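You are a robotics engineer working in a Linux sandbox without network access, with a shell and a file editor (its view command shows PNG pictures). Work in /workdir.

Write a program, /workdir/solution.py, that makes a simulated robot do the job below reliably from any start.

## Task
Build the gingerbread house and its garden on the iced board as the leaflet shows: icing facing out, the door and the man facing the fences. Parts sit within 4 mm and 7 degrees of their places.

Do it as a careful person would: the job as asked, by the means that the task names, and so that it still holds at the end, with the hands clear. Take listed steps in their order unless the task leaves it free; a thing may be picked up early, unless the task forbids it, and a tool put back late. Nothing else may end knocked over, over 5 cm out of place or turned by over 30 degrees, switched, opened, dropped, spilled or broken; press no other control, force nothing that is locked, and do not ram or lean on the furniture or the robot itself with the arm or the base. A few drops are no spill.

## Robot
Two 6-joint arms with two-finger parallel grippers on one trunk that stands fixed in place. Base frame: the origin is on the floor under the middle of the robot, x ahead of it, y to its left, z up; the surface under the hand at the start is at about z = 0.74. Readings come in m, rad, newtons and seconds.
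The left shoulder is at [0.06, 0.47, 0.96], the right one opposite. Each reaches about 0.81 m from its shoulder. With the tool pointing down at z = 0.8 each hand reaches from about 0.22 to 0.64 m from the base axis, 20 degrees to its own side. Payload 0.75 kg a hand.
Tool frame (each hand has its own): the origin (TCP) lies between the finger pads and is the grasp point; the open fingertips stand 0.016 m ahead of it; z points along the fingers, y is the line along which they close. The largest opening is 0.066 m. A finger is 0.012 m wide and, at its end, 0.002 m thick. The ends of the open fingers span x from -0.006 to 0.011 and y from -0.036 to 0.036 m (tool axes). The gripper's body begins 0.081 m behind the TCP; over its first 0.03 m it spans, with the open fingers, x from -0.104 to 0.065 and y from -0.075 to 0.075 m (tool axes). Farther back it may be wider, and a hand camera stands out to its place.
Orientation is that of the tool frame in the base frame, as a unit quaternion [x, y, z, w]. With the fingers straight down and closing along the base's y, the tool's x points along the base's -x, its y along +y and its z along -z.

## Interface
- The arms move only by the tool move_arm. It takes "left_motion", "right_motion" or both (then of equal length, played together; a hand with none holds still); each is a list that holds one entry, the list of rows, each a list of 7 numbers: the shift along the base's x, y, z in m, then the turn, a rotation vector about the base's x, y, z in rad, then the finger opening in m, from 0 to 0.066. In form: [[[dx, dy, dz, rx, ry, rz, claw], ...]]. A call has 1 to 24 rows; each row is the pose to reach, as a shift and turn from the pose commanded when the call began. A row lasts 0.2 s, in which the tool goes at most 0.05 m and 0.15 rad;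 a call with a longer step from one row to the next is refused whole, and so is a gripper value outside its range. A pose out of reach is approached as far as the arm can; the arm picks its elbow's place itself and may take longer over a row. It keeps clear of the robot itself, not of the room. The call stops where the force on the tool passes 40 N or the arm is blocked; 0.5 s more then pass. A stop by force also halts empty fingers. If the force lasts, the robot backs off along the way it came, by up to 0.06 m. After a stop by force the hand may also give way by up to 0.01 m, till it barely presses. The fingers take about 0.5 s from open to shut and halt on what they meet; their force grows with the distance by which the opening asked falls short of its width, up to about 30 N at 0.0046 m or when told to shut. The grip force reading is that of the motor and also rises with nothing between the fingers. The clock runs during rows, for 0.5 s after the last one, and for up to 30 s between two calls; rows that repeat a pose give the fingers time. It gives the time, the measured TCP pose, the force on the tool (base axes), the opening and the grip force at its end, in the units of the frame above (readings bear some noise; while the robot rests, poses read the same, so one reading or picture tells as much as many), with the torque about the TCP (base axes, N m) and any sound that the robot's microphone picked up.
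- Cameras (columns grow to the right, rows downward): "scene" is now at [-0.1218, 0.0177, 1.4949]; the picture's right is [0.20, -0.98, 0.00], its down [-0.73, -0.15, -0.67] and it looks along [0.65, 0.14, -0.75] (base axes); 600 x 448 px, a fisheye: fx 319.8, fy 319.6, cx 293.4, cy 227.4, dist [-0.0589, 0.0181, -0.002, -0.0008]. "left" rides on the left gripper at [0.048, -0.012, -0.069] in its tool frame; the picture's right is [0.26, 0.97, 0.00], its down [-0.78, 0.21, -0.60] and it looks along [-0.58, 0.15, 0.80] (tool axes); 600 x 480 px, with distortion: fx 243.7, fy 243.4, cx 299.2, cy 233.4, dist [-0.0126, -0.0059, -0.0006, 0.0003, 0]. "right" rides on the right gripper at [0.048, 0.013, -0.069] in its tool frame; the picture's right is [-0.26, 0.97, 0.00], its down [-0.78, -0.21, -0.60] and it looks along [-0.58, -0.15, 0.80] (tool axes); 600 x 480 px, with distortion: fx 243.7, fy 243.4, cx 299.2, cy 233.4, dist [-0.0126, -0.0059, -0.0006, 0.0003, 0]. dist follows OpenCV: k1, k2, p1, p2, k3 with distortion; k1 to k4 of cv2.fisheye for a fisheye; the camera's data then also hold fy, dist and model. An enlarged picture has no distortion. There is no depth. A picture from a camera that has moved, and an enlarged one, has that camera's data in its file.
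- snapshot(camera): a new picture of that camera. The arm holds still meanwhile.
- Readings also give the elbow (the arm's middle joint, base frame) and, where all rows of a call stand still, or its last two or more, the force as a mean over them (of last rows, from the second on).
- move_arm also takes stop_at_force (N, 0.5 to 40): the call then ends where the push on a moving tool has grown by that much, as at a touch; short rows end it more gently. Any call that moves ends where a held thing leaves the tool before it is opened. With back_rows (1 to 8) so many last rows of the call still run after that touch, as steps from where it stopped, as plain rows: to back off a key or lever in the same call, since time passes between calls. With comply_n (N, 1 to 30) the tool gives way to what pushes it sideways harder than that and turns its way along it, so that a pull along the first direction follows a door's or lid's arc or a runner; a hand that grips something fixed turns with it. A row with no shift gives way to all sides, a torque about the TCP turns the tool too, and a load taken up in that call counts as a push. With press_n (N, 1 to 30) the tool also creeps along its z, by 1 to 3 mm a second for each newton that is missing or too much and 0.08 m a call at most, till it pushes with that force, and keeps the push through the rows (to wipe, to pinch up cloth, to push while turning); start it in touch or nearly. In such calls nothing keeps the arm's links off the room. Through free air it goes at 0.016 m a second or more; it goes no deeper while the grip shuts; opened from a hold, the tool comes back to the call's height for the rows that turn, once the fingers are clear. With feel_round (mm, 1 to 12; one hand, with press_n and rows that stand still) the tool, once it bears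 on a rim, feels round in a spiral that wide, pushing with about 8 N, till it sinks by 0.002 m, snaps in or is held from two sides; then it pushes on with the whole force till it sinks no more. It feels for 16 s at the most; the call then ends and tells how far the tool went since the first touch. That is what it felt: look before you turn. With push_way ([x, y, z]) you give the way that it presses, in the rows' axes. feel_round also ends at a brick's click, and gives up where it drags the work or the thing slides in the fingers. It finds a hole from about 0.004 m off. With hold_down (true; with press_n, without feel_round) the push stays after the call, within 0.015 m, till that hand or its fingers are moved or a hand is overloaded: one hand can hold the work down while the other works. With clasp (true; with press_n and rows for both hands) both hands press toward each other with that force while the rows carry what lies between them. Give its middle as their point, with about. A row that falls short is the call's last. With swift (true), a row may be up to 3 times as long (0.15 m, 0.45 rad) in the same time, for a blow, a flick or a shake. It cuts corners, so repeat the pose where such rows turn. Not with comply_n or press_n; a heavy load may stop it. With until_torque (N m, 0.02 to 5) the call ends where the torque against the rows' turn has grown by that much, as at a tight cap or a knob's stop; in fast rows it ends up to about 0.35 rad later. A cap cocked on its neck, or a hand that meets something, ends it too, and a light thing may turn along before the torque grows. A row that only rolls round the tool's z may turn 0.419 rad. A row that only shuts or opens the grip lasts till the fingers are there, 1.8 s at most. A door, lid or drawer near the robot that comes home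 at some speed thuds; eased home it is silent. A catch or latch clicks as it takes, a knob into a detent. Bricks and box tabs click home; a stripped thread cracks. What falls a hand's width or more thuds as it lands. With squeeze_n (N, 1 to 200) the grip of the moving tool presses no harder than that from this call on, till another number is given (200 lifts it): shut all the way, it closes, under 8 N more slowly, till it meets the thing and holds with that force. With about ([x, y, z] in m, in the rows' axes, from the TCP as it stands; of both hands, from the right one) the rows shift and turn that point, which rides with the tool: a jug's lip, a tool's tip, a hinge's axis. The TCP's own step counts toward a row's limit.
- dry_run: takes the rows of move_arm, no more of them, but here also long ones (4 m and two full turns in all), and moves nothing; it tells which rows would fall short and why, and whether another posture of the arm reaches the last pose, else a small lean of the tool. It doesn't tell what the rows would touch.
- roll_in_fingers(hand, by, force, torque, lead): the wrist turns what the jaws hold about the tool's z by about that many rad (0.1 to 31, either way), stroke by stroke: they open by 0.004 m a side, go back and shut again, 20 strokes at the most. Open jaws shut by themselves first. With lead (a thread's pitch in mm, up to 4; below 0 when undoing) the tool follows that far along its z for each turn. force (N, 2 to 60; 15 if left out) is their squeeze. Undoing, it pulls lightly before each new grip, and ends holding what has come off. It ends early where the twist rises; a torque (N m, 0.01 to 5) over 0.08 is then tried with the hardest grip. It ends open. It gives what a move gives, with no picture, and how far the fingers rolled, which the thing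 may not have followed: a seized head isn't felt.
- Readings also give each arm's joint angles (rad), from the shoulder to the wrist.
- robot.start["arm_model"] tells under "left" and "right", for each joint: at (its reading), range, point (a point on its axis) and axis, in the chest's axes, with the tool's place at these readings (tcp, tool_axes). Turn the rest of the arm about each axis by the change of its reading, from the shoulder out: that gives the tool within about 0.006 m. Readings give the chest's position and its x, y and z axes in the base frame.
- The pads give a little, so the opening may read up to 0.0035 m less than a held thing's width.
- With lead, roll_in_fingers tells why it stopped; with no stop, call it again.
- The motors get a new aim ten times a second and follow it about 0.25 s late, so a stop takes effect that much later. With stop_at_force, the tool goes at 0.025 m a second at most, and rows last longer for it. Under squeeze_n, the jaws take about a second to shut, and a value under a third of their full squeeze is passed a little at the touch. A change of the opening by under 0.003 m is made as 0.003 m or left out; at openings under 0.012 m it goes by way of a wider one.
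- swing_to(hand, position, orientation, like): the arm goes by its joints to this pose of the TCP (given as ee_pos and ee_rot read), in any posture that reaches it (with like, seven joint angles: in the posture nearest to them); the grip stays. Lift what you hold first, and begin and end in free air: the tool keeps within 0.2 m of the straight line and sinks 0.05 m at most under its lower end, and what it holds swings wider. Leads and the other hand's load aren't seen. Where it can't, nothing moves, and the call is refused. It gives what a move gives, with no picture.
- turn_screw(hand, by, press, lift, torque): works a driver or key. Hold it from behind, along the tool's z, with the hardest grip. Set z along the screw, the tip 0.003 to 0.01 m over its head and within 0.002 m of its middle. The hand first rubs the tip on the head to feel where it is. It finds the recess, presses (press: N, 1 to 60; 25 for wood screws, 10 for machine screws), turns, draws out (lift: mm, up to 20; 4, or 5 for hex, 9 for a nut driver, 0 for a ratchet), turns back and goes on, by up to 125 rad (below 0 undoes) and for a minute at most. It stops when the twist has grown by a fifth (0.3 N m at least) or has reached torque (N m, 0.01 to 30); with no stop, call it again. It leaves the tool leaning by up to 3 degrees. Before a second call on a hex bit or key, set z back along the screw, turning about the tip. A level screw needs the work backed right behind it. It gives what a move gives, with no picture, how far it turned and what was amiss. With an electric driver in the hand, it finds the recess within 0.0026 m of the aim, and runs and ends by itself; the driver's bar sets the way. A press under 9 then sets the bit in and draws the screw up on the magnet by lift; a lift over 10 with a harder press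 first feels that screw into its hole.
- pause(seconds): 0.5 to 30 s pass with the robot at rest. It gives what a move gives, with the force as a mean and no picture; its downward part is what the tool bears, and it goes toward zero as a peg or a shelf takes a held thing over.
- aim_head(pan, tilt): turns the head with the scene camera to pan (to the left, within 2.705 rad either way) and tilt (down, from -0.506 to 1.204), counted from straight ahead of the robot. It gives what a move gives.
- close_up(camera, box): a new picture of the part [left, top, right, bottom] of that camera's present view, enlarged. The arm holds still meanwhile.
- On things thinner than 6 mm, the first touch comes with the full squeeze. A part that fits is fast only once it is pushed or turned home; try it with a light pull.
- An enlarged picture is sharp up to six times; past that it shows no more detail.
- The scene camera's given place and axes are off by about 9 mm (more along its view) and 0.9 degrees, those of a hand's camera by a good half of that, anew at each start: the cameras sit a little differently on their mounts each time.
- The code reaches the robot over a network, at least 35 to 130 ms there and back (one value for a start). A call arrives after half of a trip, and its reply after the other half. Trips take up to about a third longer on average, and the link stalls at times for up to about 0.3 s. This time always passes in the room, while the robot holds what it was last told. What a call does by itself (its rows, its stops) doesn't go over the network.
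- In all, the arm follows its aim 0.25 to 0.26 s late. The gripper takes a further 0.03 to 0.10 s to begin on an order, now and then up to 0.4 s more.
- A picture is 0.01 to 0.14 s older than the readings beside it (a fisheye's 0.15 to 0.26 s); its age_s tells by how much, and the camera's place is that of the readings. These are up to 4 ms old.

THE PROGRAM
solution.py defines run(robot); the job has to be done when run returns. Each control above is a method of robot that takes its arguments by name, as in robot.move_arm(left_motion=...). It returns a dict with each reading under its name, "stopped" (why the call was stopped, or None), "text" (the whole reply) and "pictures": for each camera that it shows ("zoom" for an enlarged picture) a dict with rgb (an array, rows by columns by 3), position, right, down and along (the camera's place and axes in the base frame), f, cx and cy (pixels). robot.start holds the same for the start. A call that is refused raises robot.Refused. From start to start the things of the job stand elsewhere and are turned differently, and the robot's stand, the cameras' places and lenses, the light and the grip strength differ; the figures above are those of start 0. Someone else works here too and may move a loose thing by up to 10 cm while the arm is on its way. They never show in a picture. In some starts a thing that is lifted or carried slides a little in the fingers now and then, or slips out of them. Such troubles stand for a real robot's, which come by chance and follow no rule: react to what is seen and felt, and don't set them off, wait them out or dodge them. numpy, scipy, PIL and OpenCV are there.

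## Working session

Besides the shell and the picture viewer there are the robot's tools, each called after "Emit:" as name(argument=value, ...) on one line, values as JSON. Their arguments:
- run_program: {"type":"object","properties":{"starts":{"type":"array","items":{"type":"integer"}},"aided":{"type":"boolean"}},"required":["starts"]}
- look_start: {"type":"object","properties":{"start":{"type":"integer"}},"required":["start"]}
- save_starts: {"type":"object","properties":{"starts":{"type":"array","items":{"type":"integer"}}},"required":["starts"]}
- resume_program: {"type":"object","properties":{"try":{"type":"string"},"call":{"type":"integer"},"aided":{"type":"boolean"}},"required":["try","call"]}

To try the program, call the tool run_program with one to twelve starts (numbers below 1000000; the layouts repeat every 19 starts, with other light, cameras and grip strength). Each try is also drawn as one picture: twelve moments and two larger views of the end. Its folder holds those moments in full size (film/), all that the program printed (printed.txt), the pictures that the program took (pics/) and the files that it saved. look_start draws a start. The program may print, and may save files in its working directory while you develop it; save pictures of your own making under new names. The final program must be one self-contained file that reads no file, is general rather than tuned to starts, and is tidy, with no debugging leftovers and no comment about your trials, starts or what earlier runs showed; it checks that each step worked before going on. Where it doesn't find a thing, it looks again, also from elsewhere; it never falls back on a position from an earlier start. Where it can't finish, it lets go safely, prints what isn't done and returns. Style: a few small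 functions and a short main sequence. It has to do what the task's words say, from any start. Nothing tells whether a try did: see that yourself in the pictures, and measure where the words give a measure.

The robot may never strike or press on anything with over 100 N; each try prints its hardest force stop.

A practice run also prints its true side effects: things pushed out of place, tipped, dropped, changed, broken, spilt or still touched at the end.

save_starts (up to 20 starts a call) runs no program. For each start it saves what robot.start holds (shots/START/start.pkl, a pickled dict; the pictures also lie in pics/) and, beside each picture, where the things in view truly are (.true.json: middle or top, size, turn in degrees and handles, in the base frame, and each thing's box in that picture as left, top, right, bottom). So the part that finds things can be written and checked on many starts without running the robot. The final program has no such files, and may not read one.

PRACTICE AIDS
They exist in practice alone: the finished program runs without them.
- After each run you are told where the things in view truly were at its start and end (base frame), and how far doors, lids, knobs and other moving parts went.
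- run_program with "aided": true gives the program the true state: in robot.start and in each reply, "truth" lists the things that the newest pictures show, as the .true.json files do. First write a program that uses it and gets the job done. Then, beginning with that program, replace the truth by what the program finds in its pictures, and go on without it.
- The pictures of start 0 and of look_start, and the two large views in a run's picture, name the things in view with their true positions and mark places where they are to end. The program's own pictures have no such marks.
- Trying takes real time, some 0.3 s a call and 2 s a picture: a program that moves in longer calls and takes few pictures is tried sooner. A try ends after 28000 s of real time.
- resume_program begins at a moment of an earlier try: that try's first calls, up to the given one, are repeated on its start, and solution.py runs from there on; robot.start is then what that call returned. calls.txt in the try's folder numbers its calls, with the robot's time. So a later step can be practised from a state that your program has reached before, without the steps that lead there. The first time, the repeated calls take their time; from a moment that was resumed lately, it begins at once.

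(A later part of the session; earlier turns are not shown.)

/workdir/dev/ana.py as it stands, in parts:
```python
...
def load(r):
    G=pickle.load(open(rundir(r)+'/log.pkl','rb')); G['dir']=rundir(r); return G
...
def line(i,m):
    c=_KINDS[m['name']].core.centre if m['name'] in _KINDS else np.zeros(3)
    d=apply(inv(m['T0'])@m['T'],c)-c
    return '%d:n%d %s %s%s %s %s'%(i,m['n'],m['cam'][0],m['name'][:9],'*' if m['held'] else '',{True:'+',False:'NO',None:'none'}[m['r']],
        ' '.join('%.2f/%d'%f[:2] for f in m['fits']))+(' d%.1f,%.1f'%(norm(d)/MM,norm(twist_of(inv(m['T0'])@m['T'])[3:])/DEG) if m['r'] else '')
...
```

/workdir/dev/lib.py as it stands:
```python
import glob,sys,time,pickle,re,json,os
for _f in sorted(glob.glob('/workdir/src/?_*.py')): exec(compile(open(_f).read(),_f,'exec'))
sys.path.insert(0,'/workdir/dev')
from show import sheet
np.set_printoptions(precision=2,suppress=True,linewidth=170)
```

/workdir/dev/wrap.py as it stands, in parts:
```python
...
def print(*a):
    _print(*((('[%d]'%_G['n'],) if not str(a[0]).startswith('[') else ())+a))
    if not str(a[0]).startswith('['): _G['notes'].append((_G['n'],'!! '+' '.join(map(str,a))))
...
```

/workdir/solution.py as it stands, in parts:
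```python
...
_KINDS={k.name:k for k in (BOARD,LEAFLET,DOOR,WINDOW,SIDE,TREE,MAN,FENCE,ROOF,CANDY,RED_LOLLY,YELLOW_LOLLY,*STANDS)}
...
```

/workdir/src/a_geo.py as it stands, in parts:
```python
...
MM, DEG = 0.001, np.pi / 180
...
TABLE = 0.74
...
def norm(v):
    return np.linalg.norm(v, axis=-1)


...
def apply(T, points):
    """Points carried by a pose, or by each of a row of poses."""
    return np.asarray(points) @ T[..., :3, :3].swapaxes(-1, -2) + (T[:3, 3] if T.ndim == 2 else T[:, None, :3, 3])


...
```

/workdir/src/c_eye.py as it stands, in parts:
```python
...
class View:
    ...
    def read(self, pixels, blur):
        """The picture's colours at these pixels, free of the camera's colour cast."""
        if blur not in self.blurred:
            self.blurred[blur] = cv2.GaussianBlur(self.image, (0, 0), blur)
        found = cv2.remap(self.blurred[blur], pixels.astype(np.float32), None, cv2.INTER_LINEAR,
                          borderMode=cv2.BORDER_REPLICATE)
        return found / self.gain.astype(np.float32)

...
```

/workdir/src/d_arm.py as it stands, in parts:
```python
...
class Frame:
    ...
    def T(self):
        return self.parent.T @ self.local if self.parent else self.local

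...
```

Emit:
run_program(starts=[12,13,4,15], aided=true)

```text
start 12: the program ran to its end; ended at 407 s after 259 calls; force stops 0; side effects: gb roof1 is still touched; picture: runs/010_start12/film.png
truly, at the start (base frame, m): iced board middle [0.392, -0.113, 0.756], turned -90.0 degrees; gingerbread door gable middle [0.448, 0.139, 0.812], turned -88.0 degrees; gingerbread window gable middle [0.518, 0.142, 0.812], turned -88.0 degrees; gingerbread side wall middle [0.309, 0.133, 0.783], turned -88.0 degrees; gingerbread side wall middle [0.379, 0.136, 0.783], turned -88.0 degrees; gingerbread roof middle [0.353, 0.386, 0.754], turned -47.0 degrees; gingerbread roof middle [0.599, 0.341, 0.754], turned -126.0 degrees; biscuit tree middle [0.482, -0.343, 0.793], turned -90.0 degrees; biscuit tree middle [0.482, -0.427, 0.793], turned -90.0 degrees; gingerbread man middle [0.397, -0.385, 0.786], turned -90.0 degrees; wafer fence middle [0.312, -0.343, 0.772], turned -90.0 degrees; wafer fence middle [0.312, -0.427, 0.772], turned -90.0 degrees; red lollipop middle [0.518, -0.166, 0.748], turned -175.0 degrees; yellow lollipop middle [0.519, -0.367, 0.753], turned -137.0 degrees; candy stick middle [0.426, -0.572, 0.758], turned -116.0 degrees; wall stand middle [0.414, 0.138, 0.751], turned -88.0 degrees
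truly, at the end (base frame, m): iced board middle [0.392, -0.113, 0.756], turned -90.0 degrees; gingerbread door gable middle [0.38, -0.113, 0.814], turned -90.0 degrees; gingerbread window gable middle [0.473, -0.114, 0.814], turned 90.0 degrees; gingerbread side wall middle [0.427, -0.164, 0.785], turned 0.0 degrees; gingerbread side wall middle [0.427, -0.063, 0.785], turned 180.0 degrees; gingerbread roof middle [0.353, 0.386, 0.754], turned -47.0 degrees; gingerbread roof middle [0.429, -0.185, 0.876], turned 88.0 degrees; biscuit tree middle [0.482, -0.343, 0.793], turned -90.0 degrees; biscuit tree middle [0.482, -0.427, 0.793], turned -90.0 degrees; gingerbread man middle [0.397, -0.385, 0.786], turned -90.0 degrees; wafer fence middle [0.312, -0.343, 0.772], turned -90.0 degrees; wafer fence middle [0.312, -0.427, 0.772], turned -90.0 degrees; red lollipop middle [0.518, -0.166, 0.748], turned -175.0 degrees; candy stick middle [0.426, -0.572, 0.758], turned -116.0 degrees; trimmings stand middle [0.397, -0.385, 0.754], turned -90.0 degrees; leaflet middle [0.71, -0.113, 0.873], turned -90.0 degrees
[93] DONE 0 window gable 0.16 t=155
[117] DONE 1 door gable 0.16 t=191
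[149] DONE 2 side wall 0.26 t=234
[180] DONE 3 side wall 0.24 t=292
[223] the roof doesn't lie in the hand as it did
[236] the roof doesn't go in
[247] the roof doesn't go in
[259] the roof doesn't go in
[259] SKIP 4 roof 
calls 259 sim 407 s real 2182 s cpu 41 s

start 13: the program ran to its end; ended at 453 s after 284 calls; force stops 0; side effects: gb wall0 is still touched; picture: runs/010_start13/film.png
truly, at the start (base frame, m): iced board middle [0.427, -0.007, 0.756], turned -90.0 degrees; gingerbread door gable middle [0.47, 0.229, 0.812], turned -91.0 degrees; gingerbread window gable middle [0.541, 0.228, 0.812], turned -91.0 degrees; gingerbread side wall middle [0.331, 0.232, 0.783], turned -91.0 degrees; gingerbread side wall middle [0.401, 0.23, 0.783], turned -91.0 degrees; gingerbread roof middle [0.347, 0.391, 0.754], turned -90.0 degrees; gingerbread roof middle [0.565, 0.474, 0.754], turned 73.0 degrees; biscuit tree middle [0.556, -0.258, 0.793], turned -98.0 degrees; biscuit tree middle [0.545, -0.342, 0.793], turned -98.0 degrees; gingerbread man middle [0.466, -0.289, 0.786], turned -98.0 degrees; wafer fence middle [0.387, -0.236, 0.772], turned -98.0 degrees; wafer fence middle [0.376, -0.319, 0.772], turned -98.0 degrees; red lollipop middle [0.592, -0.409, 0.748], turned 136.0 degrees; yellow lollipop middle [0.595, -0.19, 0.753], turned 145.0 degrees; candy stick middle [0.34, -0.431, 0.758], turned -115.0 degrees; wall stand middle [0.436, 0.23, 0.751], turned -91.0 degrees
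truly, at the end (base frame, m): iced board middle [0.427, -0.005, 0.756], turned -90.0 degrees; gingerbread door gable middle [0.415, -0.004, 0.814], turned -90.0 degrees; gingerbread window gable middle [0.508, -0.005, 0.814], turned 90.0 degrees; gingerbread side wall middle [0.46, -0.061, 0.798], turned 2.0 degrees; gingerbread side wall middle [0.463, 0.045, 0.785], turned -180.0 degrees; gingerbread roof middle [0.347, 0.391, 0.754], turned -90.0 degrees; gingerbread roof middle [0.565, 0.474, 0.754], turned 73.0 degrees; biscuit tree middle [0.556, -0.258, 0.793], turned -98.0 degrees; biscuit tree middle [0.545, -0.342, 0.793], turned -98.0 degrees; gingerbread man middle [0.466, -0.289, 0.786], turned -98.0 degrees; wafer fence middle [0.387, -0.236, 0.772], turned -98.0 degrees; wafer fence middle [0.376, -0.319, 0.772], turned -98.0 degrees; candy stick middle [0.34, -0.431, 0.758], turned -115.0 degrees; trimmings stand middle [0.466, -0.289, 0.754], turned -98.0 degrees; leaflet middle [0.746, -0.007, 0.873], turned -90.0 degrees; wall stand middle [0.436, 0.23, 0.751], turned -91.0 degrees
[72] something holds the left hand back
[83] something holds the left hand back
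[131] DONE 0 window gable 0.08 t=226
[158] DONE 1 door gable 0.13 t=266
[180] something holds the left hand back
[199] DONE 2 side wall 0.42 t=324
[257] something holds the right hand back
[264] something holds the right hand back
[277] something holds the right hand back
[284] something holds the right hand back
[284] SKIP 3 side wall 
calls 284 sim 453 s real 2354 s cpu 42 s

start 4: the program ran to its end; ended at 299 s after 193 calls; force stops 0; side effects: none; picture: runs/010_start4/film.png
truly, at the start (base frame, m): iced board middle [0.462, 0.028, 0.756], turned -90.0 degrees; gingerbread door gable middle [0.509, 0.264, 0.812], turned -94.0 degrees; gingerbread window gable middle [0.58, 0.258, 0.812], turned -94.0 degrees; gingerbread side wall middle [0.371, 0.274, 0.783], turned -94.0 degrees; gingerbread side wall middle [0.441, 0.269, 0.783], turned -94.0 degrees; gingerbread roof middle [0.362, 0.487, 0.754], turned 167.0 degrees; gingerbread roof middle [0.676, 0.441, 0.754], turned -155.0 degrees; biscuit tree middle [0.592, -0.245, 0.793], turned -103.0 degrees; biscuit tree middle [0.572, -0.326, 0.793], turned -103.0 degrees; gingerbread man middle [0.499, -0.266, 0.786], turned -103.0 degrees; wafer fence middle [0.426, -0.205, 0.772], turned -103.0 degrees; wafer fence middle [0.407, -0.287, 0.772], turned -103.0 degrees; red lollipop middle [0.391, -0.166, 0.758], turned 115.0 degrees; yellow lollipop middle [0.367, -0.274, 0.772], turned 169.0 degrees; candy stick middle [0.459, -0.423, 0.758], turned -90.0 degrees; wall stand middle [0.475, 0.266, 0.751], turned -94.0 degrees
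truly, at the end (base frame, m): iced board middle [0.462, 0.028, 0.756], turned -90.0 degrees; gingerbread door gable middle [0.509, 0.264, 0.812], turned -94.0 degrees; gingerbread window gable middle [0.58, 0.258, 0.812], turned -94.0 degrees; gingerbread side wall middle [0.371, 0.274, 0.783], turned -94.0 degrees; gingerbread side wall middle [0.441, 0.269, 0.783], turned -94.0 degrees; gingerbread roof middle [0.362, 0.487, 0.754], turned 167.0 degrees; gingerbread roof middle [0.676, 0.441, 0.754], turned -155.0 degrees; biscuit tree middle [0.522, -0.087, 0.795], turned -90.0 degrees; biscuit tree middle [0.573, -0.326, 0.793], turned -103.0 degrees; gingerbread man middle [0.5, -0.265, 0.786], turned -103.0 degrees; wafer fence middle [0.427, -0.205, 0.772], turned -103.0 degrees; wafer fence middle [0.407, -0.286, 0.772], turned -103.0 degrees; red lollipop middle [0.423, 0.14, 0.791], turned -135.0 degrees; yellow lollipop middle [0.367, -0.274, 0.772], turned 169.0 degrees; candy stick middle [0.459, -0.423, 0.758], turned -90.0 degrees; trimmings stand middle [0.5, -0.265, 0.754], turned -103.0 degrees
[48] no grip gets the tree to its place
[50] no grip gets the tree to its place
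[52] no grip gets the tree to its place
[54] no grip gets the tree to its place
[54] SKIP 7 tree 
[82] DONE 8 tree 0.23 t=137
[107] DONE 9 red lollipop 0.19 t=176
[118] the yellow lollipop isn't where it should be
[130] the yellow lollipop isn't where it should be
[142] the yellow lollipop isn't where it should be
[193] SKIP 10 yellow lollipop the yellow lollipop doesn't get to its place
calls 193 sim 299 s real 1623 s cpu 42 s

start 15: the program ran to its end; ended at 225 s after 143 calls; force stops 0; side effects: gb fence0 on the floor; gb fence1 is still touched; picture: runs/010_start15/film.png
truly, at the start (base frame, m): iced board middle [0.427, -0.078, 0.756], turned -90.0 degrees; gingerbread door gable middle [0.466, 0.172, 0.812], turned -90.0 degrees; gingerbread window gable middle [0.537, 0.172, 0.812], turned -90.0 degrees; gingerbread side wall middle [0.327, 0.172, 0.783], turned -90.0 degrees; gingerbread side wall middle [0.397, 0.172, 0.783], turned -90.0 degrees; gingerbread roof middle [0.347, 0.32, 0.754], turned -90.0 degrees; gingerbread roof middle [0.681, 0.361, 0.754], turned 69.0 degrees; biscuit tree middle [0.59, -0.367, 0.793], turned -105.0 degrees; biscuit tree middle [0.568, -0.448, 0.793], turned -105.0 degrees; gingerbread man middle [0.497, -0.385, 0.786], turned -105.0 degrees; wafer fence middle [0.426, -0.323, 0.772], turned -105.0 degrees; wafer fence middle [0.404, -0.404, 0.772], turned -105.0 degrees; red lollipop middle [0.731, -0.502, 0.748], turned 22.0 degrees; yellow lollipop middle [0.38, -0.685, 0.752], turned 27.0 degrees; candy stick middle [0.433, -0.516, 0.758], turned -100.0 degrees; wall stand middle [0.432, 0.172, 0.751], turned -90.0 degrees
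truly, at the end (base frame, m): iced board middle [0.427, -0.078, 0.756], turned -90.0 degrees; gingerbread door gable middle [0.466, 0.172, 0.812], turned -90.0 degrees; gingerbread window gable middle [0.537, 0.172, 0.812], turned -90.0 degrees; gingerbread side wall middle [0.327, 0.172, 0.783], turned -90.0 degrees; gingerbread side wall middle [0.397, 0.172, 0.783], turned -90.0 degrees; gingerbread roof middle [0.347, 0.32, 0.754], turned -90.0 degrees; gingerbread roof middle [0.681, 0.361, 0.754], turned 69.0 degrees; biscuit tree middle [0.59, -0.367, 0.793], turned -105.0 degrees; biscuit tree middle [0.568, -0.448, 0.793], turned -105.0 degrees; gingerbread man middle [0.37, -0.077, 0.788], turned -90.0 degrees; wafer fence middle [0.406, -0.404, 0.816], turned -106.0 degrees; yellow lollipop middle [0.38, -0.685, 0.752], turned 27.0 degrees; candy stick middle [0.433, -0.516, 0.758], turned -100.0 degrees; trimmings stand middle [0.497, -0.385, 0.754], turned -105.0 degrees; candy rest middle [0.433, -0.516, 0.748], turned -100.0 degrees
[70] DONE 11 man 0.40 t=126
[107] the fence doesn't go in
[110] the fence doesn't lie in the hand as it did
[116] the fence isn't where it should be
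[129] the fence doesn't go in
[129] SKIP 12 fence 
[143] the fence doesn't lie in the hand as it did
[143] no way for the right arm
[143] no way for the right arm
[143] no way for the right arm
[143] SKIP 13 fence 
calls 143 sim 224 s real 1223 s cpu 31 s
```

```bash
cd /workdir; timeout 300 python dev/ana.py 10:12 ls 180 260
```

```text
109:n180 r iced boar + 0.83/206 d0.1,0.0 | 110:n180 r side wall + 0.85/450 d0.6,0.4
#180 DONE 3 side wall 0.24 t=292
#180 pick_up left roof
111:n184 l roof + 0.91/450 d1.4,0.0 | 112:n186 l roof + 0.91/450 d0.1,0.0 | 113:n191 s roof* NO 0.30/450 | 114:n192 l roof* + 0.60/450 0.63/450 d4.4,4.0
#192 put_down left roof
115:n196 s iced boar + 0.90/263 d0.1,0.1 | 116:n196 s roof* + 0.58/324 0.57/323 d0.7,1.3 | 117:n197 l iced boar + 0.82/318 d0.1,0.0 | 118:n197 l roof* + 0.51/450 d0.1,0.6 | 119:n201 l iced boar + 0.87/162 d0.1,0.0 | 120:n201 l roof* + 0.61/450 d0.1,0.1 | 121:n210 l iced boar + 0.83/174 d0.0,0.0 | 122:n210 l roof + 0.71/450 0.74/450 d4.4,2.9
#210 pick_up right roof
123:n215 r iced boar + 0.74/240 d0.0,0.0 | 124:n215 r roof + 0.70/450 d2.9,1.7 | 125:n217 r iced boar + 0.72/196 d0.1,0.0 | 126:n217 r roof + 0.71/442 d0.3,0.1 | 127:n222 s roof* NO 0.50/450 | 128:n223 r roof* NO 0.40/356
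#223 !! the roof doesn't lie in the hand as it did
#223 put_down right roof
129:n228 s iced boar + 0.84/296 d0.1,0.0 | 130:n228 s door gabl + 0.81/450 d0.5,0.1 | 131:n228 s window ga + 0.88/159 d0.1,0.0 | 132:n228 s roof* + 0.63/425 0.63/422 d4.6,2.9 | 133:n229 r iced boar + 0.87/94 d0.1,0.0 | 134:n229 r door gabl none 0.00/8 | 135:n229 r window ga none 0.00/0 | 136:n229 r roof* NO 0.39/392 | 137:n231 r iced boar + 0.73/125 d0.0,0.0 | 138:n231 r door gabl none 0.09/22 | 139:n231 r window ga none 0.00/5 | 140:n231 r roof* NO 0.39/366 | 141:n232 s iced boar + 0.83/409 d0.0,0.0 | 142:n232 s door gabl + 0.76/450 d0.3,0.1 | 143:n232 s window ga + 0.86/125 d0.1,0.0 | 144:n232 s roof* + 0.61/411 d1.1,0.4
#236 !! the roof doesn't go in
#236 put_down right roof
145:n237 s iced boar + 0.78/336 d0.1,0.0 | 146:n237 s door gabl + 0.82/450 d0.1,0.0 | 147:n237 s window ga + 0.80/158 d0.1,0.0 | 148:n237 s roof* + 0.62/429 0.60/429 d0.4,6.3 | 149:n238 r iced boar + 0.78/67 d0.0,0.0 | 150:n238 r door gabl none 0.63/19 | 151:n238 r window ga none 0.00/0 | 152:n238 r roof* NO 0.41/422 | 153:n240 r iced boar + 0.65/65 d0.1,0.0 | 154:n240 r door gabl none 0.30/27 | 155:n240 r window ga none 0.00/0 | 156:n240 r roof* NO 0.40/396 | 157:n241 s iced boar + 0.83/408 d0.0,0.0 | 158:n241 s door gabl + 0.79/450 d0.1,0.0 | 159:n241 s window ga + 0.84/128 d0.1,0.0 | 160:n241 s roof* + 0.58/408 d0.9,0.2
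#247 !! the roof doesn't go in
#247 put_down right roof
161:n249 s iced boar + 0.81/335 d0.0,0.0 | 162:n249 s door gabl + 0.82/450 d0.0,0.0 | 163:n249 s window ga + 0.85/153 d0.0,0.0 | 164:n249 s roof* + 0.61/428 0.59/428 d0.6,6.0 | 165:n250 r iced boar + 0.83/42 d0.1,0.0 | 166:n250 r door gabl none 0.56/27 | 167:n250 r window ga none 0.00/0 | 168:n250 r roof* NO 0.42/443 | 169:n252 r iced boar + 0.83/54 d0.0,0.0 | 170:n252 r door gabl NO 0.09/34 | 171:n252 r window ga none 0.00/0 | 172:n252 r roof* NO 0.41/447 | 173:n253 s iced boar + 0.86/406 d0.0,0.0 | 174:n253 s door gabl + 0.78/450 d0.1,0.0 | 175:n253 s window ga + 0.86/119 d0.0,0.0 | 176:n253 s roof* + 0.60/403 d0.5,0.2
#259 !! the roof doesn't go in
#259 SKIP 4 roof 
```

View /workdir/runs/010_start12/film.png

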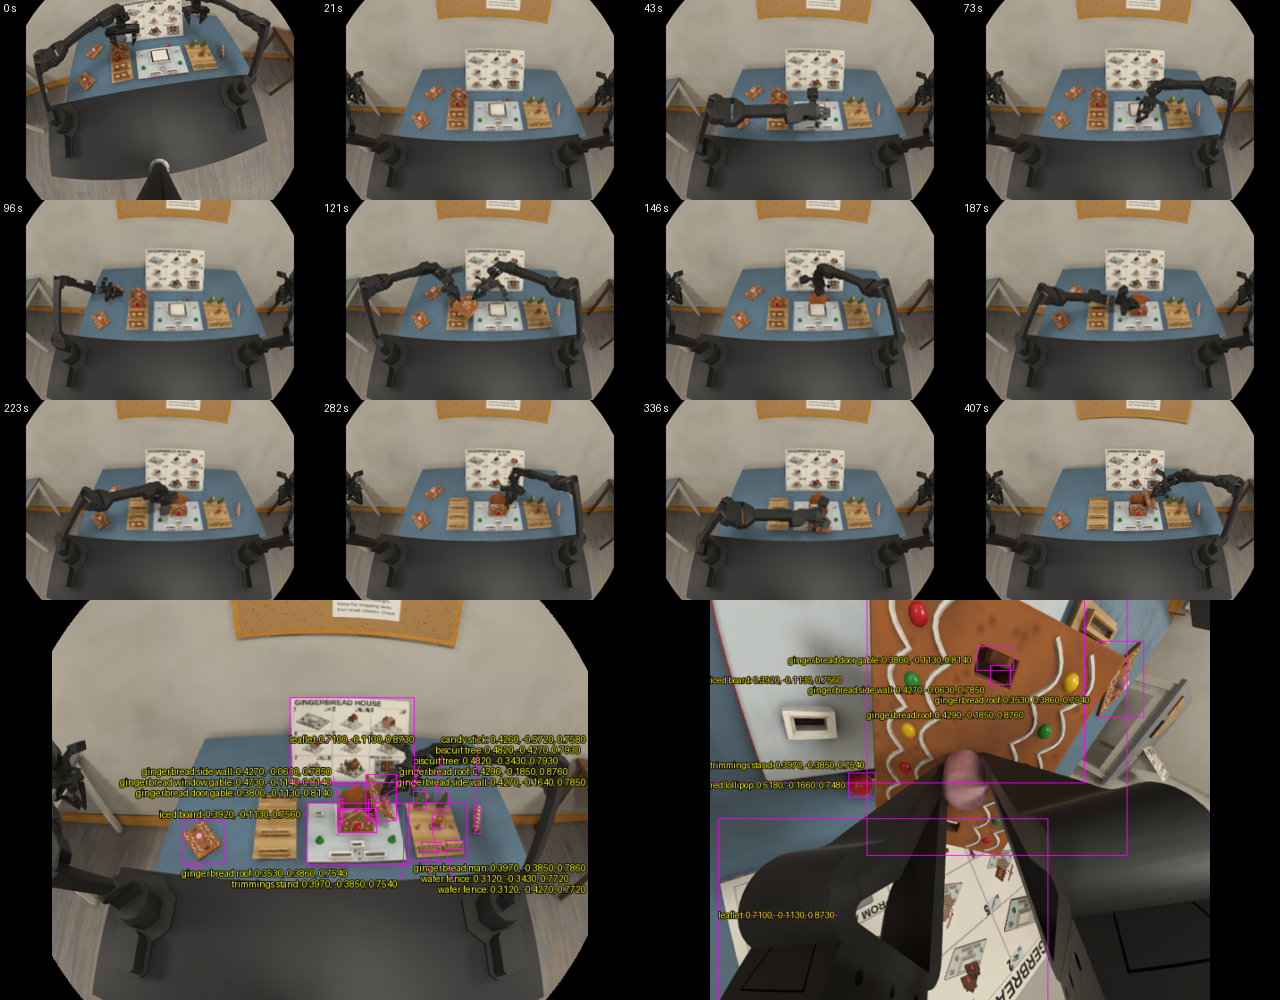

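```bash
cd /workdir; cat >> dev/ana.py <<'E'
TRUE={'door gable':'gingerbread door gable','window gable':'gingerbread window gable','side wall':'gingerbread side wall','roof':'gingerbread roof','man':'gingerbread man','tree':'biscuit tree','fence':'wafer fence'}
def truth_of(m,T):
    if m['name'] not in _KINDS: return None
    k=_KINDS[m['name']]; c=apply(T,k.core.centre); ts=[t for t in m['truth'] or () if t['name']==TRUE.get(m['name'],m['name'])]
    return min(ts,key=lambda t:norm(t['centre']-c)) if ts else None
def board_error(G):
    ms=[m for m in G['meas'] if m['name']=='iced board' and m['r'] and truth_of(m,m['T'])]
    return lambda n:(lambda m:m['T'][:3,3]-np.r_[truth_of(m,m['T'])['centre'][:2],TABLE])(min(ms,key=lambda m:abs(m['n']-n)))
if __name__=='__main__' and cmd=='tr':
    be=board_error(G); lo,hi=int(sys.argv[3]),int(sys.argv[4])
    for i,m in enumerate(G['meas']):
        if lo<=m['n']<=hi and (sys.argv[5] in m['name']) and (t:=truth_of(m,m['T'])):
            c=_KINDS[m['name']].core.centre; f=lambda T:'%s y%.0f t%.0f'%(((apply(T,c)-t['centre']-be(m['n']))/MM).round(1),np.degrees(np.arctan2(T[1,0],T[0,0])),np.degrees(np.arccos(T[2,2])))
            print(line(i,m),'| before',f(m['T0']),'| after',f(m['T']),'| true',t['yaw'],t['tilt'])
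E
timeout 300 python dev/ana.py 10:12 tr 180 260 roof; timeout 300 python dev/ana.py 10:12 see 3 0.62 112 113b 114 128b 132 136b
```

```text
111:n184 l roof + 0.91/450 d1.4,0.0 | before [-2.   1.5 -0.6] y54 t0 | after [-1.   2.  -1.6] y54 t0 | true -126.0 0
112:n186 l roof + 0.91/450 d0.1,0.0 | before [-1.   2.  -1.6] y54 t0 | after [-1.1  1.9 -1.5] y54 t0 | true -126.0 0
113:n191 s roof* NO 0.30/450 | before [ 0.6  2.3 -0.7] y54 t0 | after [ 0.6  2.3 -0.7] y54 t0 | true -125.0 0
114:n192 l roof* + 0.60/450 0.63/450 d4.4,4.0 | before [ 0.6  2.3 -0.7] y54 t0 | after [ 1.8  4.2 -4.5] y58 t2 | true -125.0 0
116:n196 s roof* + 0.58/324 0.57/323 d0.7,1.3 | before [ 3.7  0.6 -4.2] y0 t0 | after [ 4.2  0.2 -4.4] y1 t1 | true 177.0 2
118:n197 l roof* + 0.51/450 d0.1,0.6 | before [ 3.6 -0.3 -5.2] y1 t0 | after [ 3.6 -0.3 -5.3] y1 t0 | true 177.0 2
120:n201 l roof* + 0.61/450 d0.1,0.1 | before [ 3.6 -1.3 -4.7] y-0 t0 | after [ 3.6 -1.2 -4.7] y-0 t0 | true 177.0 2
122:n210 l roof + 0.71/450 0.74/450 d4.4,2.9 | before [ 4.   0.9 -0.8] y0 t0 | after [ 2.8 -1.1 -4.5] y-2 t1 | true 177.0 0
124:n215 r roof + 0.70/450 d2.9,1.7 | before [ 2.8 -1.1 -4.5] y-2 t1 | after [ 0.6  0.4 -3.5] y-2 t0 | true 177.0 0
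126:n217 r roof + 0.71/442 d0.3,0.1 | before [ 0.7  0.4 -3.4] y-2 t0 | after [ 0.6  0.6 -3.2] y-2 t0 | true 177.0 0
127:n222 s roof* NO 0.50/450 | before [ 0.1 -0.9 -4.2] y-2 t1 | after [ 0.1 -0.9 -4.2] y-2 t1 | true 176.0 0
128:n223 r roof* NO 0.40/356 | before [ 0.1 -0.8 -4.2] y-2 t1 | after [ 0.1 -0.8 -4.2] y-2 t1 | true 176.0 0
132:n228 s roof* + 0.63/425 0.63/422 d4.6,2.9 | before [-0.2  2.8 -3.2] y-91 t45 | after [ 0.2 -0.6 -0.2] y-92 t48 | true 87.0 45
136:n229 r roof* NO 0.39/392 | before [-0.1 -0.6  0.3] y-92 t48 | after [-0.1 -0.6  0.3] y-92 t48 | true 87.0 45
140:n231 r roof* NO 0.39/366 | before [ 0.  -0.8  0.9] y-90 t45 | after [ 0.  -0.8  0.9] y-90 t45 | true 89.0 42
144:n232 s roof* + 0.61/411 d1.1,0.4 | before [-0.1 -0.8  1. ] y-90 t45 | after [-0.9 -0.5  0.3] y-90 t45 | true 89.0 42
148:n237 s roof* + 0.62/429 0.60/429 d0.4,6.3 | before [-0.  -0.8 -0.1] y-90 t45 | after [-0.  -0.5 -0.4] y-90 t43 | true 89.0 40
152:n238 r roof* NO 0.41/422 | before [-0.2 -0.5 -1.1] y-90 t43 | after [-0.2 -0.5 -1.1] y-90 t43 | true 89.0 40
156:n240 r roof* NO 0.40/396 | before [-0.2  0.4 -0. ] y-90 t45 | after [-0.2  0.4 -0. ] y-90 t45 | true 89.0 41
160:n241 s roof* + 0.58/408 d0.9,0.2 | before [-0.3  0.5 -0. ] y-90 t45 | after [-0.7 -0.3 -0. ] y-90 t45 | true 89.0 41
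164:n249 s roof* + 0.61/428 0.59/428 d0.6,6.0 | before [-1.4  0.2  0.1] y-90 t45 | after [-1.4 -0.4  0.3] y-91 t43 | true 88.0 39
168:n250 r roof* NO 0.42/443 | before [-1.2 -0.5 -0. ] y-91 t43 | after [-1.2 -0.5 -0. ] y-91 t43 | true 88.0 39
172:n252 r roof* NO 0.41/447 | before [-1.4 -0.7  0.2] y-90 t45 | after [-1.4 -0.7  0.2] y-90 t45 | true 89.0 41
176:n253 s roof* + 0.60/403 d0.5,0.2 | before [-1.4 -0.6  0.2] y-90 t45 | after [-0.9 -0.7  0.3] y-90 t45 | true 89.0 42
```

View /workdir/pics/m.png

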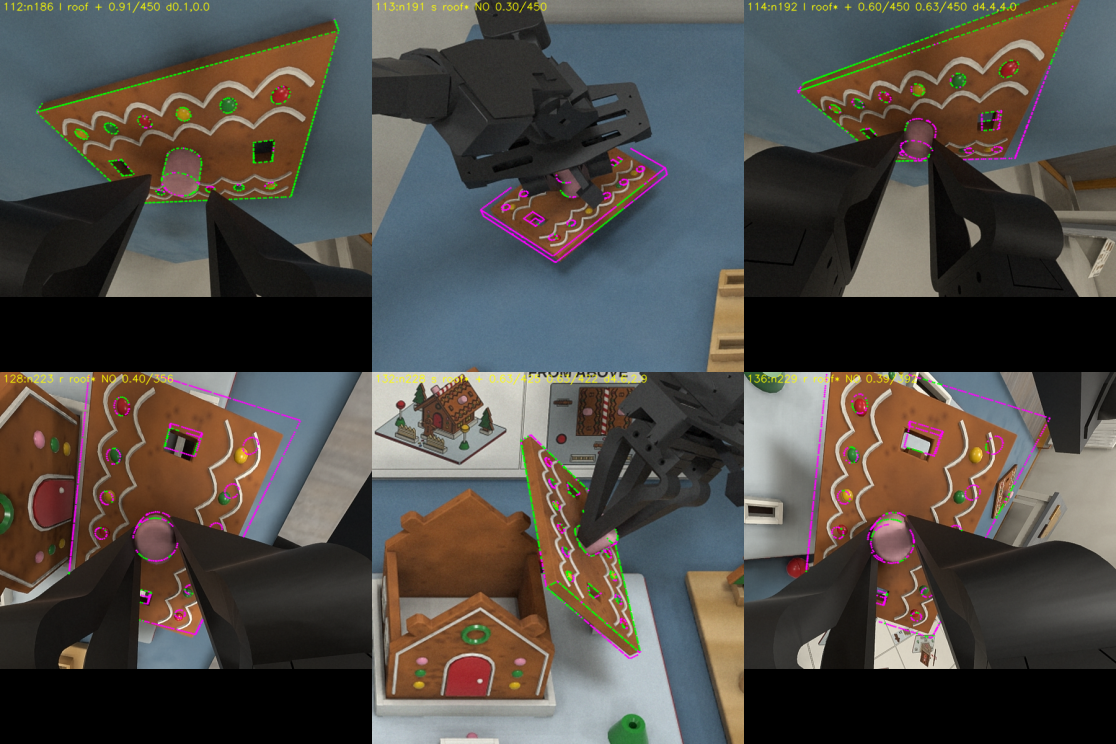

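```bash
cd /workdir; cat > /tmp/t.py <<'E'
__name__='x'
exec(open('/workdir/dev/ana.py').read())
G=load('10:12')
for i in 111,112,113,114,122,126,128,132:
    m=G['meas'][i]; print(i,truth_of(m,m['T']))
for c in G['calls']:
    if 184<=c[0]<=192 or 215<=c[0]<=223:
        o=c[3]; print(c[0],c[1],c[2].get('box'),[(o.get(s+'_finger_gap'),o.get(s+'_gripper_force')) for s in('left','right')],{k:round(v,1) for k,v in o['pictures']['zoom'].items() if k in('f','cx','cy')} if o['pictures'] else '')
E
timeout 300 python /tmp/t.py; timeout 300 python dev/ana.py 10:12 see 2 0.95 122 126
```

```text
111 {'name': 'gingerbread roof', 'centre': [0.599, 0.341, 0.754], 'size': [0.095, 0.132, 0.028], 'yaw': -126.0, 'tilt': 0, 'foot_top_z': [0.74, 0.768]}
112 {'name': 'gingerbread roof', 'centre': [0.599, 0.341, 0.754], 'size': [0.095, 0.132, 0.028], 'yaw': -126.0, 'tilt': 0, 'foot_top_z': [0.74, 0.768]}
113 {'name': 'gingerbread roof', 'centre': [0.599, 0.341, 0.794], 'size': [0.095, 0.132, 0.028], 'yaw': -125.0, 'tilt': 0, 'foot_top_z': [0.78, 0.808]}
114 {'name': 'gingerbread roof', 'centre': [0.599, 0.341, 0.794], 'size': [0.095, 0.132, 0.028], 'yaw': -125.0, 'tilt': 0, 'foot_top_z': [0.78, 0.809]}
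122 {'name': 'gingerbread roof', 'centre': [0.307, -0.114, 0.779], 'size': [0.095, 0.132, 0.028], 'yaw': 177.0, 'tilt': 0, 'foot_top_z': [0.765, 0.793]}
126 {'name': 'gingerbread roof', 'centre': [0.307, -0.114, 0.779], 'size': [0.095, 0.132, 0.028], 'yaw': 177.0, 'tilt': 0, 'foot_top_z': [0.765, 0.793]}
128 {'name': 'gingerbread roof', 'centre': [0.308, -0.114, 0.82], 'size': [0.095, 0.132, 0.028], 'yaw': 176.0, 'tilt': 0, 'foot_top_z': [0.805, 0.834]}
132 {'name': 'gingerbread roof', 'centre': [0.425, -0.188, 0.88], 'size': [0.095, 0.132, 0.028], 'yaw': 87.0, 'tilt': 45, 'foot_top_z': [0.835, 0.925]}
184 close_up [111, 0, 462, 230] [(None, None), (None, None)] {'f': 403.2, 'cx': 322.8, 'cy': 442.2}
185 move_arm None [(0.031, 0.0), (0.0173, 0.0)] 
186 close_up [72, 0, 519, 247] [(None, None), (None, None)] {'f': 312.4, 'cx': 305.6, 'cy': 353.1}
187 move_arm None [(0.031, 0.1), (0.0173, 0.1)] 
188 move_arm None [(0.0196, 17.2), (0.0173, 0.1)] 
189 move_arm None [(0.0189, 17.7), (0.0173, 0.0)] 
190 move_arm None [(0.0187, 17.6), (0.0173, 0.0)] 
191 close_up [149, 154, 239, 244] [(None, None), (None, None)] {'f': 1812.4, 'cx': 911.6, 'cy': 480.4}
192 close_up [15, 0, 600, 292] [(None, None), (None, None)] {'f': 230.0, 'cx': 290.1, 'cy': 260.0}
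215 close_up [180, 0, 457, 298] [(None, None), (None, None)] {'f': 382.0, 'cx': 268.5, 'cy': 376.4}
216 move_arm None [(0.0308, 0.1), (0.0313, 0.2)] 
217 close_up [168, 0, 492, 335] [(None, None), (None, None)] {'f': 337.8, 'cx': 254.7, 'cy': 335.4}
218 move_arm None [(0.0308, 0.0), (0.0313, 0.1)] 
219 move_arm None [(0.0308, 0.2), (0.0189, 17.9)] 
220 move_arm None [(0.0308, 0.0), (0.0185, 17.9)] 
221 move_arm None [(0.0308, 0.1), (0.0185, 17.2)] 
222 close_up [300, 228, 390, 318] [(None, None), (None, None)] {'f': 1974.9, 'cx': -40.8, 'cy': -2.4}
223 close_up [142, 0, 541, 383] [(None, None), (None, None)] {'f': 291.2, 'cx': 244.5, 'cy': 293.7}
```

View /workdir/pics/m.png

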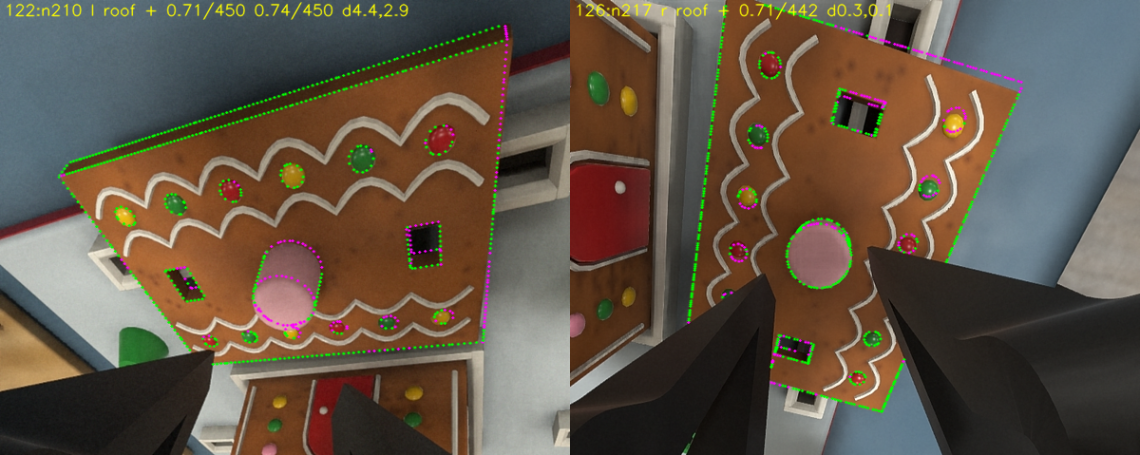

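```bash
cd /workdir; cat > /tmp/t.py <<'E'
__name__='x'
exec(open('/workdir/dev/ana.py').read())
for r in '10:12','10:4','10:15':
  G=load(r); notes=dict(G['notes'])
  for s in 'left','right':
    cur=None
    for c in G['calls']:
        o=c[3]
        if s+'_finger_gap' not in o: continue
        if o[s+'_gripper_force']>3:
            if cur is None: cur=[]; tag=[t for n,t in G['notes'] if n<c[0]][-1]
            cur.append(round(o[s+'_finger_gap']*1000,1))
        elif cur: print(r,c[0],tag,cur[:9],cur[-1]); cur=None
E
timeout 300 python /tmp/t.py; timeout 300 python dev/ana.py 10:15 tr 48 150 fence;  timeout 300 python dev/ana.py 10:15 ls 48 150 | grep '#'
```

```text
10:12 74 pick_up left window gable [6.7, 6.7, 6.7, 6.7, 6.7, 6.7, 6.7, 6.7, 6.7] 6.1
10:12 114 pick_up left door gable [6.5, 6.5, 6.5, 6.5, 6.5, 6.5, 6.5, 6.5] 6.5
10:12 145 pick_up left side wall [5.9, 5.9, 5.9, 5.9, 5.9, 5.9, 5.9, 5.9, 5.9] 5.9
10:12 207 pick_up left roof [19.6, 18.9, 18.7, 18.7, 18.7, 18.7, 18.7, 18.7, 18.7] 18.7
10:12 90 hand_over left window gable [6.1, 6.1, 6.1, 6.1, 6.1, 6.1, 6.1, 6.1, 6.1] 6.1
10:12 176 pick_up right side wall [6.5, 6.5, 6.5, 6.5, 6.5, 6.5, 6.5, 6.5, 6.5] 6.3
10:4 78 pick_up right tree [6.4, 6.4, 6.4, 6.4, 6.4, 6.4, 6.4, 6.4, 6.2] 6.2
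10:4 104 pick_up right red lollipop [20.9, 20.9, 20.9, 20.9, 20.9, 20.9, 20.9, 20.9] 20.9
10:15 67 pick_up right man [5.9, 5.9, 5.9, 5.9, 5.9, 5.9, 5.9, 5.9, 5.9] 5.9
10:15 133 pick_up right fence [5.1, 4.7, 4.7, 4.7, 4.7, 4.7, 4.7, 4.7, 4.7] 4.7
38:n73 r fence NO 0.48/450 | before [-4.  -0.9 -0.5] y-106 t0 | after [-4.  -0.9 -0.5] y-106 t0 | true -105.0 0
40:n74 s fence + 0.83/384 0.83/383 d0.9,2.0 | before [-4.3 -1.  -0.5] y-106 t0 | after [-3.5 -1.3 -0.2] y-106 t2 | true -105.0 0
42:n76 r fence + 0.63/287 0.78/320 d2.0,9.3 | before [-3.4 -1.3 -0.2] y-106 t2 | after [-5.3 -1.3 -0.8] y-105 t7 | true -105.0 0
44:n79 r fence + 0.80/345 0.68/445 d0.5,1.6 | before [-5.3 -1.3 -0.8] y-105 t7 | after [-5.8 -1.4 -0.7] y-106 t8 | true -105.0 0
46:n81 r fence + 0.74/450 0.75/450 d2.0,8.9 | before [-5.8 -1.4 -0.7] y-106 t8 | after [-4.9 -1.5 -2.5] y-105 t1 | true -105.0 0
48:n84 r fence NO 0.47/450 | before [-4.9 -1.5 -2.5] y-105 t1 | after [-4.9 -1.5 -2.5] y-105 t1 | true -105.0 0
50:n85 s fence + 0.83/386 d2.8,0.5 | before [-4.8 -1.4 -2.5] y-105 t1 | after [-3.4 -1.2 -0.2] y-105 t2 | true -105.0 0
52:n87 r fence + 0.57/416 0.58/305 d2.1,3.0 | before [-3.4 -1.2 -0.1] y-105 t2 | after [-2.8  0.7 -0.5] y-105 t3 | true -105.0 0
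53:n93 s fence* NO 0.45/201 | before [-2.1  0.7 -1. ] y-105 t3 | after [-2.1  0.7 -1. ] y-105 t3 | true -105.0 2
54:n94 r fence* + 0.77/265 0.77/262 d5.4,3.3 | before [-2.1  0.7 -1. ] y-105 t3 | after [-4.  -4.4 -1.1] y-105 t5 | true -105.0 2
56:n98 s fence* + 0.77/196 0.72/204 d4.0,7.5 | before [1.6 4.5 0. ] y89 t0 | after [2.7 2.2 3.1] y90 t8 | true 90.0 9
58:n99 r fence* + 0.60/296 0.60/285 d0.8,7.2 | before [1.4 2.4 5.2] y90 t8 | after [1.2 3.1 5.5] y91 t4 | true 90.0 9
60:n101 r fence* + 0.52/272 0.54/263 d0.6,1.3 | before [0.2 3.6 5.6] y89 t0 | after [0.3 3.9 5.1] y90 t1 | true 89.0 8
62:n109 s fence* NO 0.44/111 | before [0.9 3.9 4.9] y89 t0 | after [0.9 3.9 4.9] y89 t0 | true 88.0 14
64:n110 r fence* NO 0.48/275 | before [1.2 4.  5. ] y89 t0 | after [1.2 4.  5. ] y89 t0 | true 88.0 14
66:n112 s fence* NO 0.39/110 | before [0.4 4.2 5.5] y89 t0 | after [0.4 4.2 5.5] y89 t0 | true 88.0 14
68:n113 r fence* + 0.62/279 0.59/320 d2.0,2.5 | before [0.5 4.3 5.5] y89 t0 | after [-0.   3.6  7.2] y89 t2 | true 88.0 14
70:n115 r fence* NO 0.64/260 0.50/294 | before [-0.1  2.6  7.1] y89 t0 | after [0.1 3.4 1.9] y88 t4 | true 88.0 11
72:n116 s fence* NO 0.53/125 0.48/124 | before [0.1 3.4 2. ] y88 t4 | after [ 0.2  0.7 -0.1] y87 t11 | true 88.0 11
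74:n119 s fence* + 0.73/350 0.74/350 d1.8,3.7 | before [0.7 1.  0.2] y89 t0 | after [0.3 0.3 1.8] y90 t3 | true 90.0 5
76:n120 r fence* + 0.56/294 0.56/293 d3.3,5.2 | before [0.1 0.3 2.1] y90 t3 | after [0.3 1.  5.3] y90 t8 | true 90.0 5
78:n123 r fence* + 0.58/243 0.65/227 d2.7,8.8 | before [-0.3  1.3  5.2] y90 t0 | after [0.3 3.8 6.1] y91 t9 | true 89.0 5
80:n134 r fence + 0.69/372 0.59/394 d0.7,1.7 | before [-4.3 -0.7 -0.7] y-106 t0 | after [-4.4 -1.4 -0.7] y-106 t2 | true -105.0 0
82:n136 r fence + 0.59/450 d1.8,1.9 | before [-4.4 -1.4 -0.7] y-106 t2 | after [-4.  -3.1 -0.5] y-106 t1 | true -105.0 0
83:n142 s fence* NO 0.40/104 | before [-3.9 -3.9 -1.3] y-106 t1 | after [-3.9 -3.9 -1.3] y-106 t1 | true -106.0 0
84:n143 r fence* NO 0.41/237 | before [-3.9 -3.9 -1.3] y-106 t1 | after [-3.9 -3.9 -1.3] y-106 t1 | true -106.0 0
#56 put_down right man
#70 DONE 11 man 0.40 t=126
#70 pick_up right fence
#77 pick_up right fence
#82 pick_up right fence
#94 put_down right fence
#107 !! the fence doesn't go in
#107 put_down right fence
#110 !! the fence doesn't lie in the hand as it did
#110 put_down right fence
#116 !! the fence isn't where it should be
#116 put_down right fence
#129 !! the fence doesn't go in
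#129 SKIP 12 fence 
#132 pick_up right fence
#143 !! the fence doesn't lie in the hand as it did
#143 put_down right fence
#143 !! no way for the right arm
#143 put_down right fence
#143 !! no way for the right arm
#143 put_down right fence
#143 !! no way for the right arm
#143 SKIP 13 fence 
```

```bash
cd /workdir; timeout 300 python dev/ana.py 10:15 see 3 0.62 38b 42 46 52 54 56 58 60 84b
```

```text
(no output)
```

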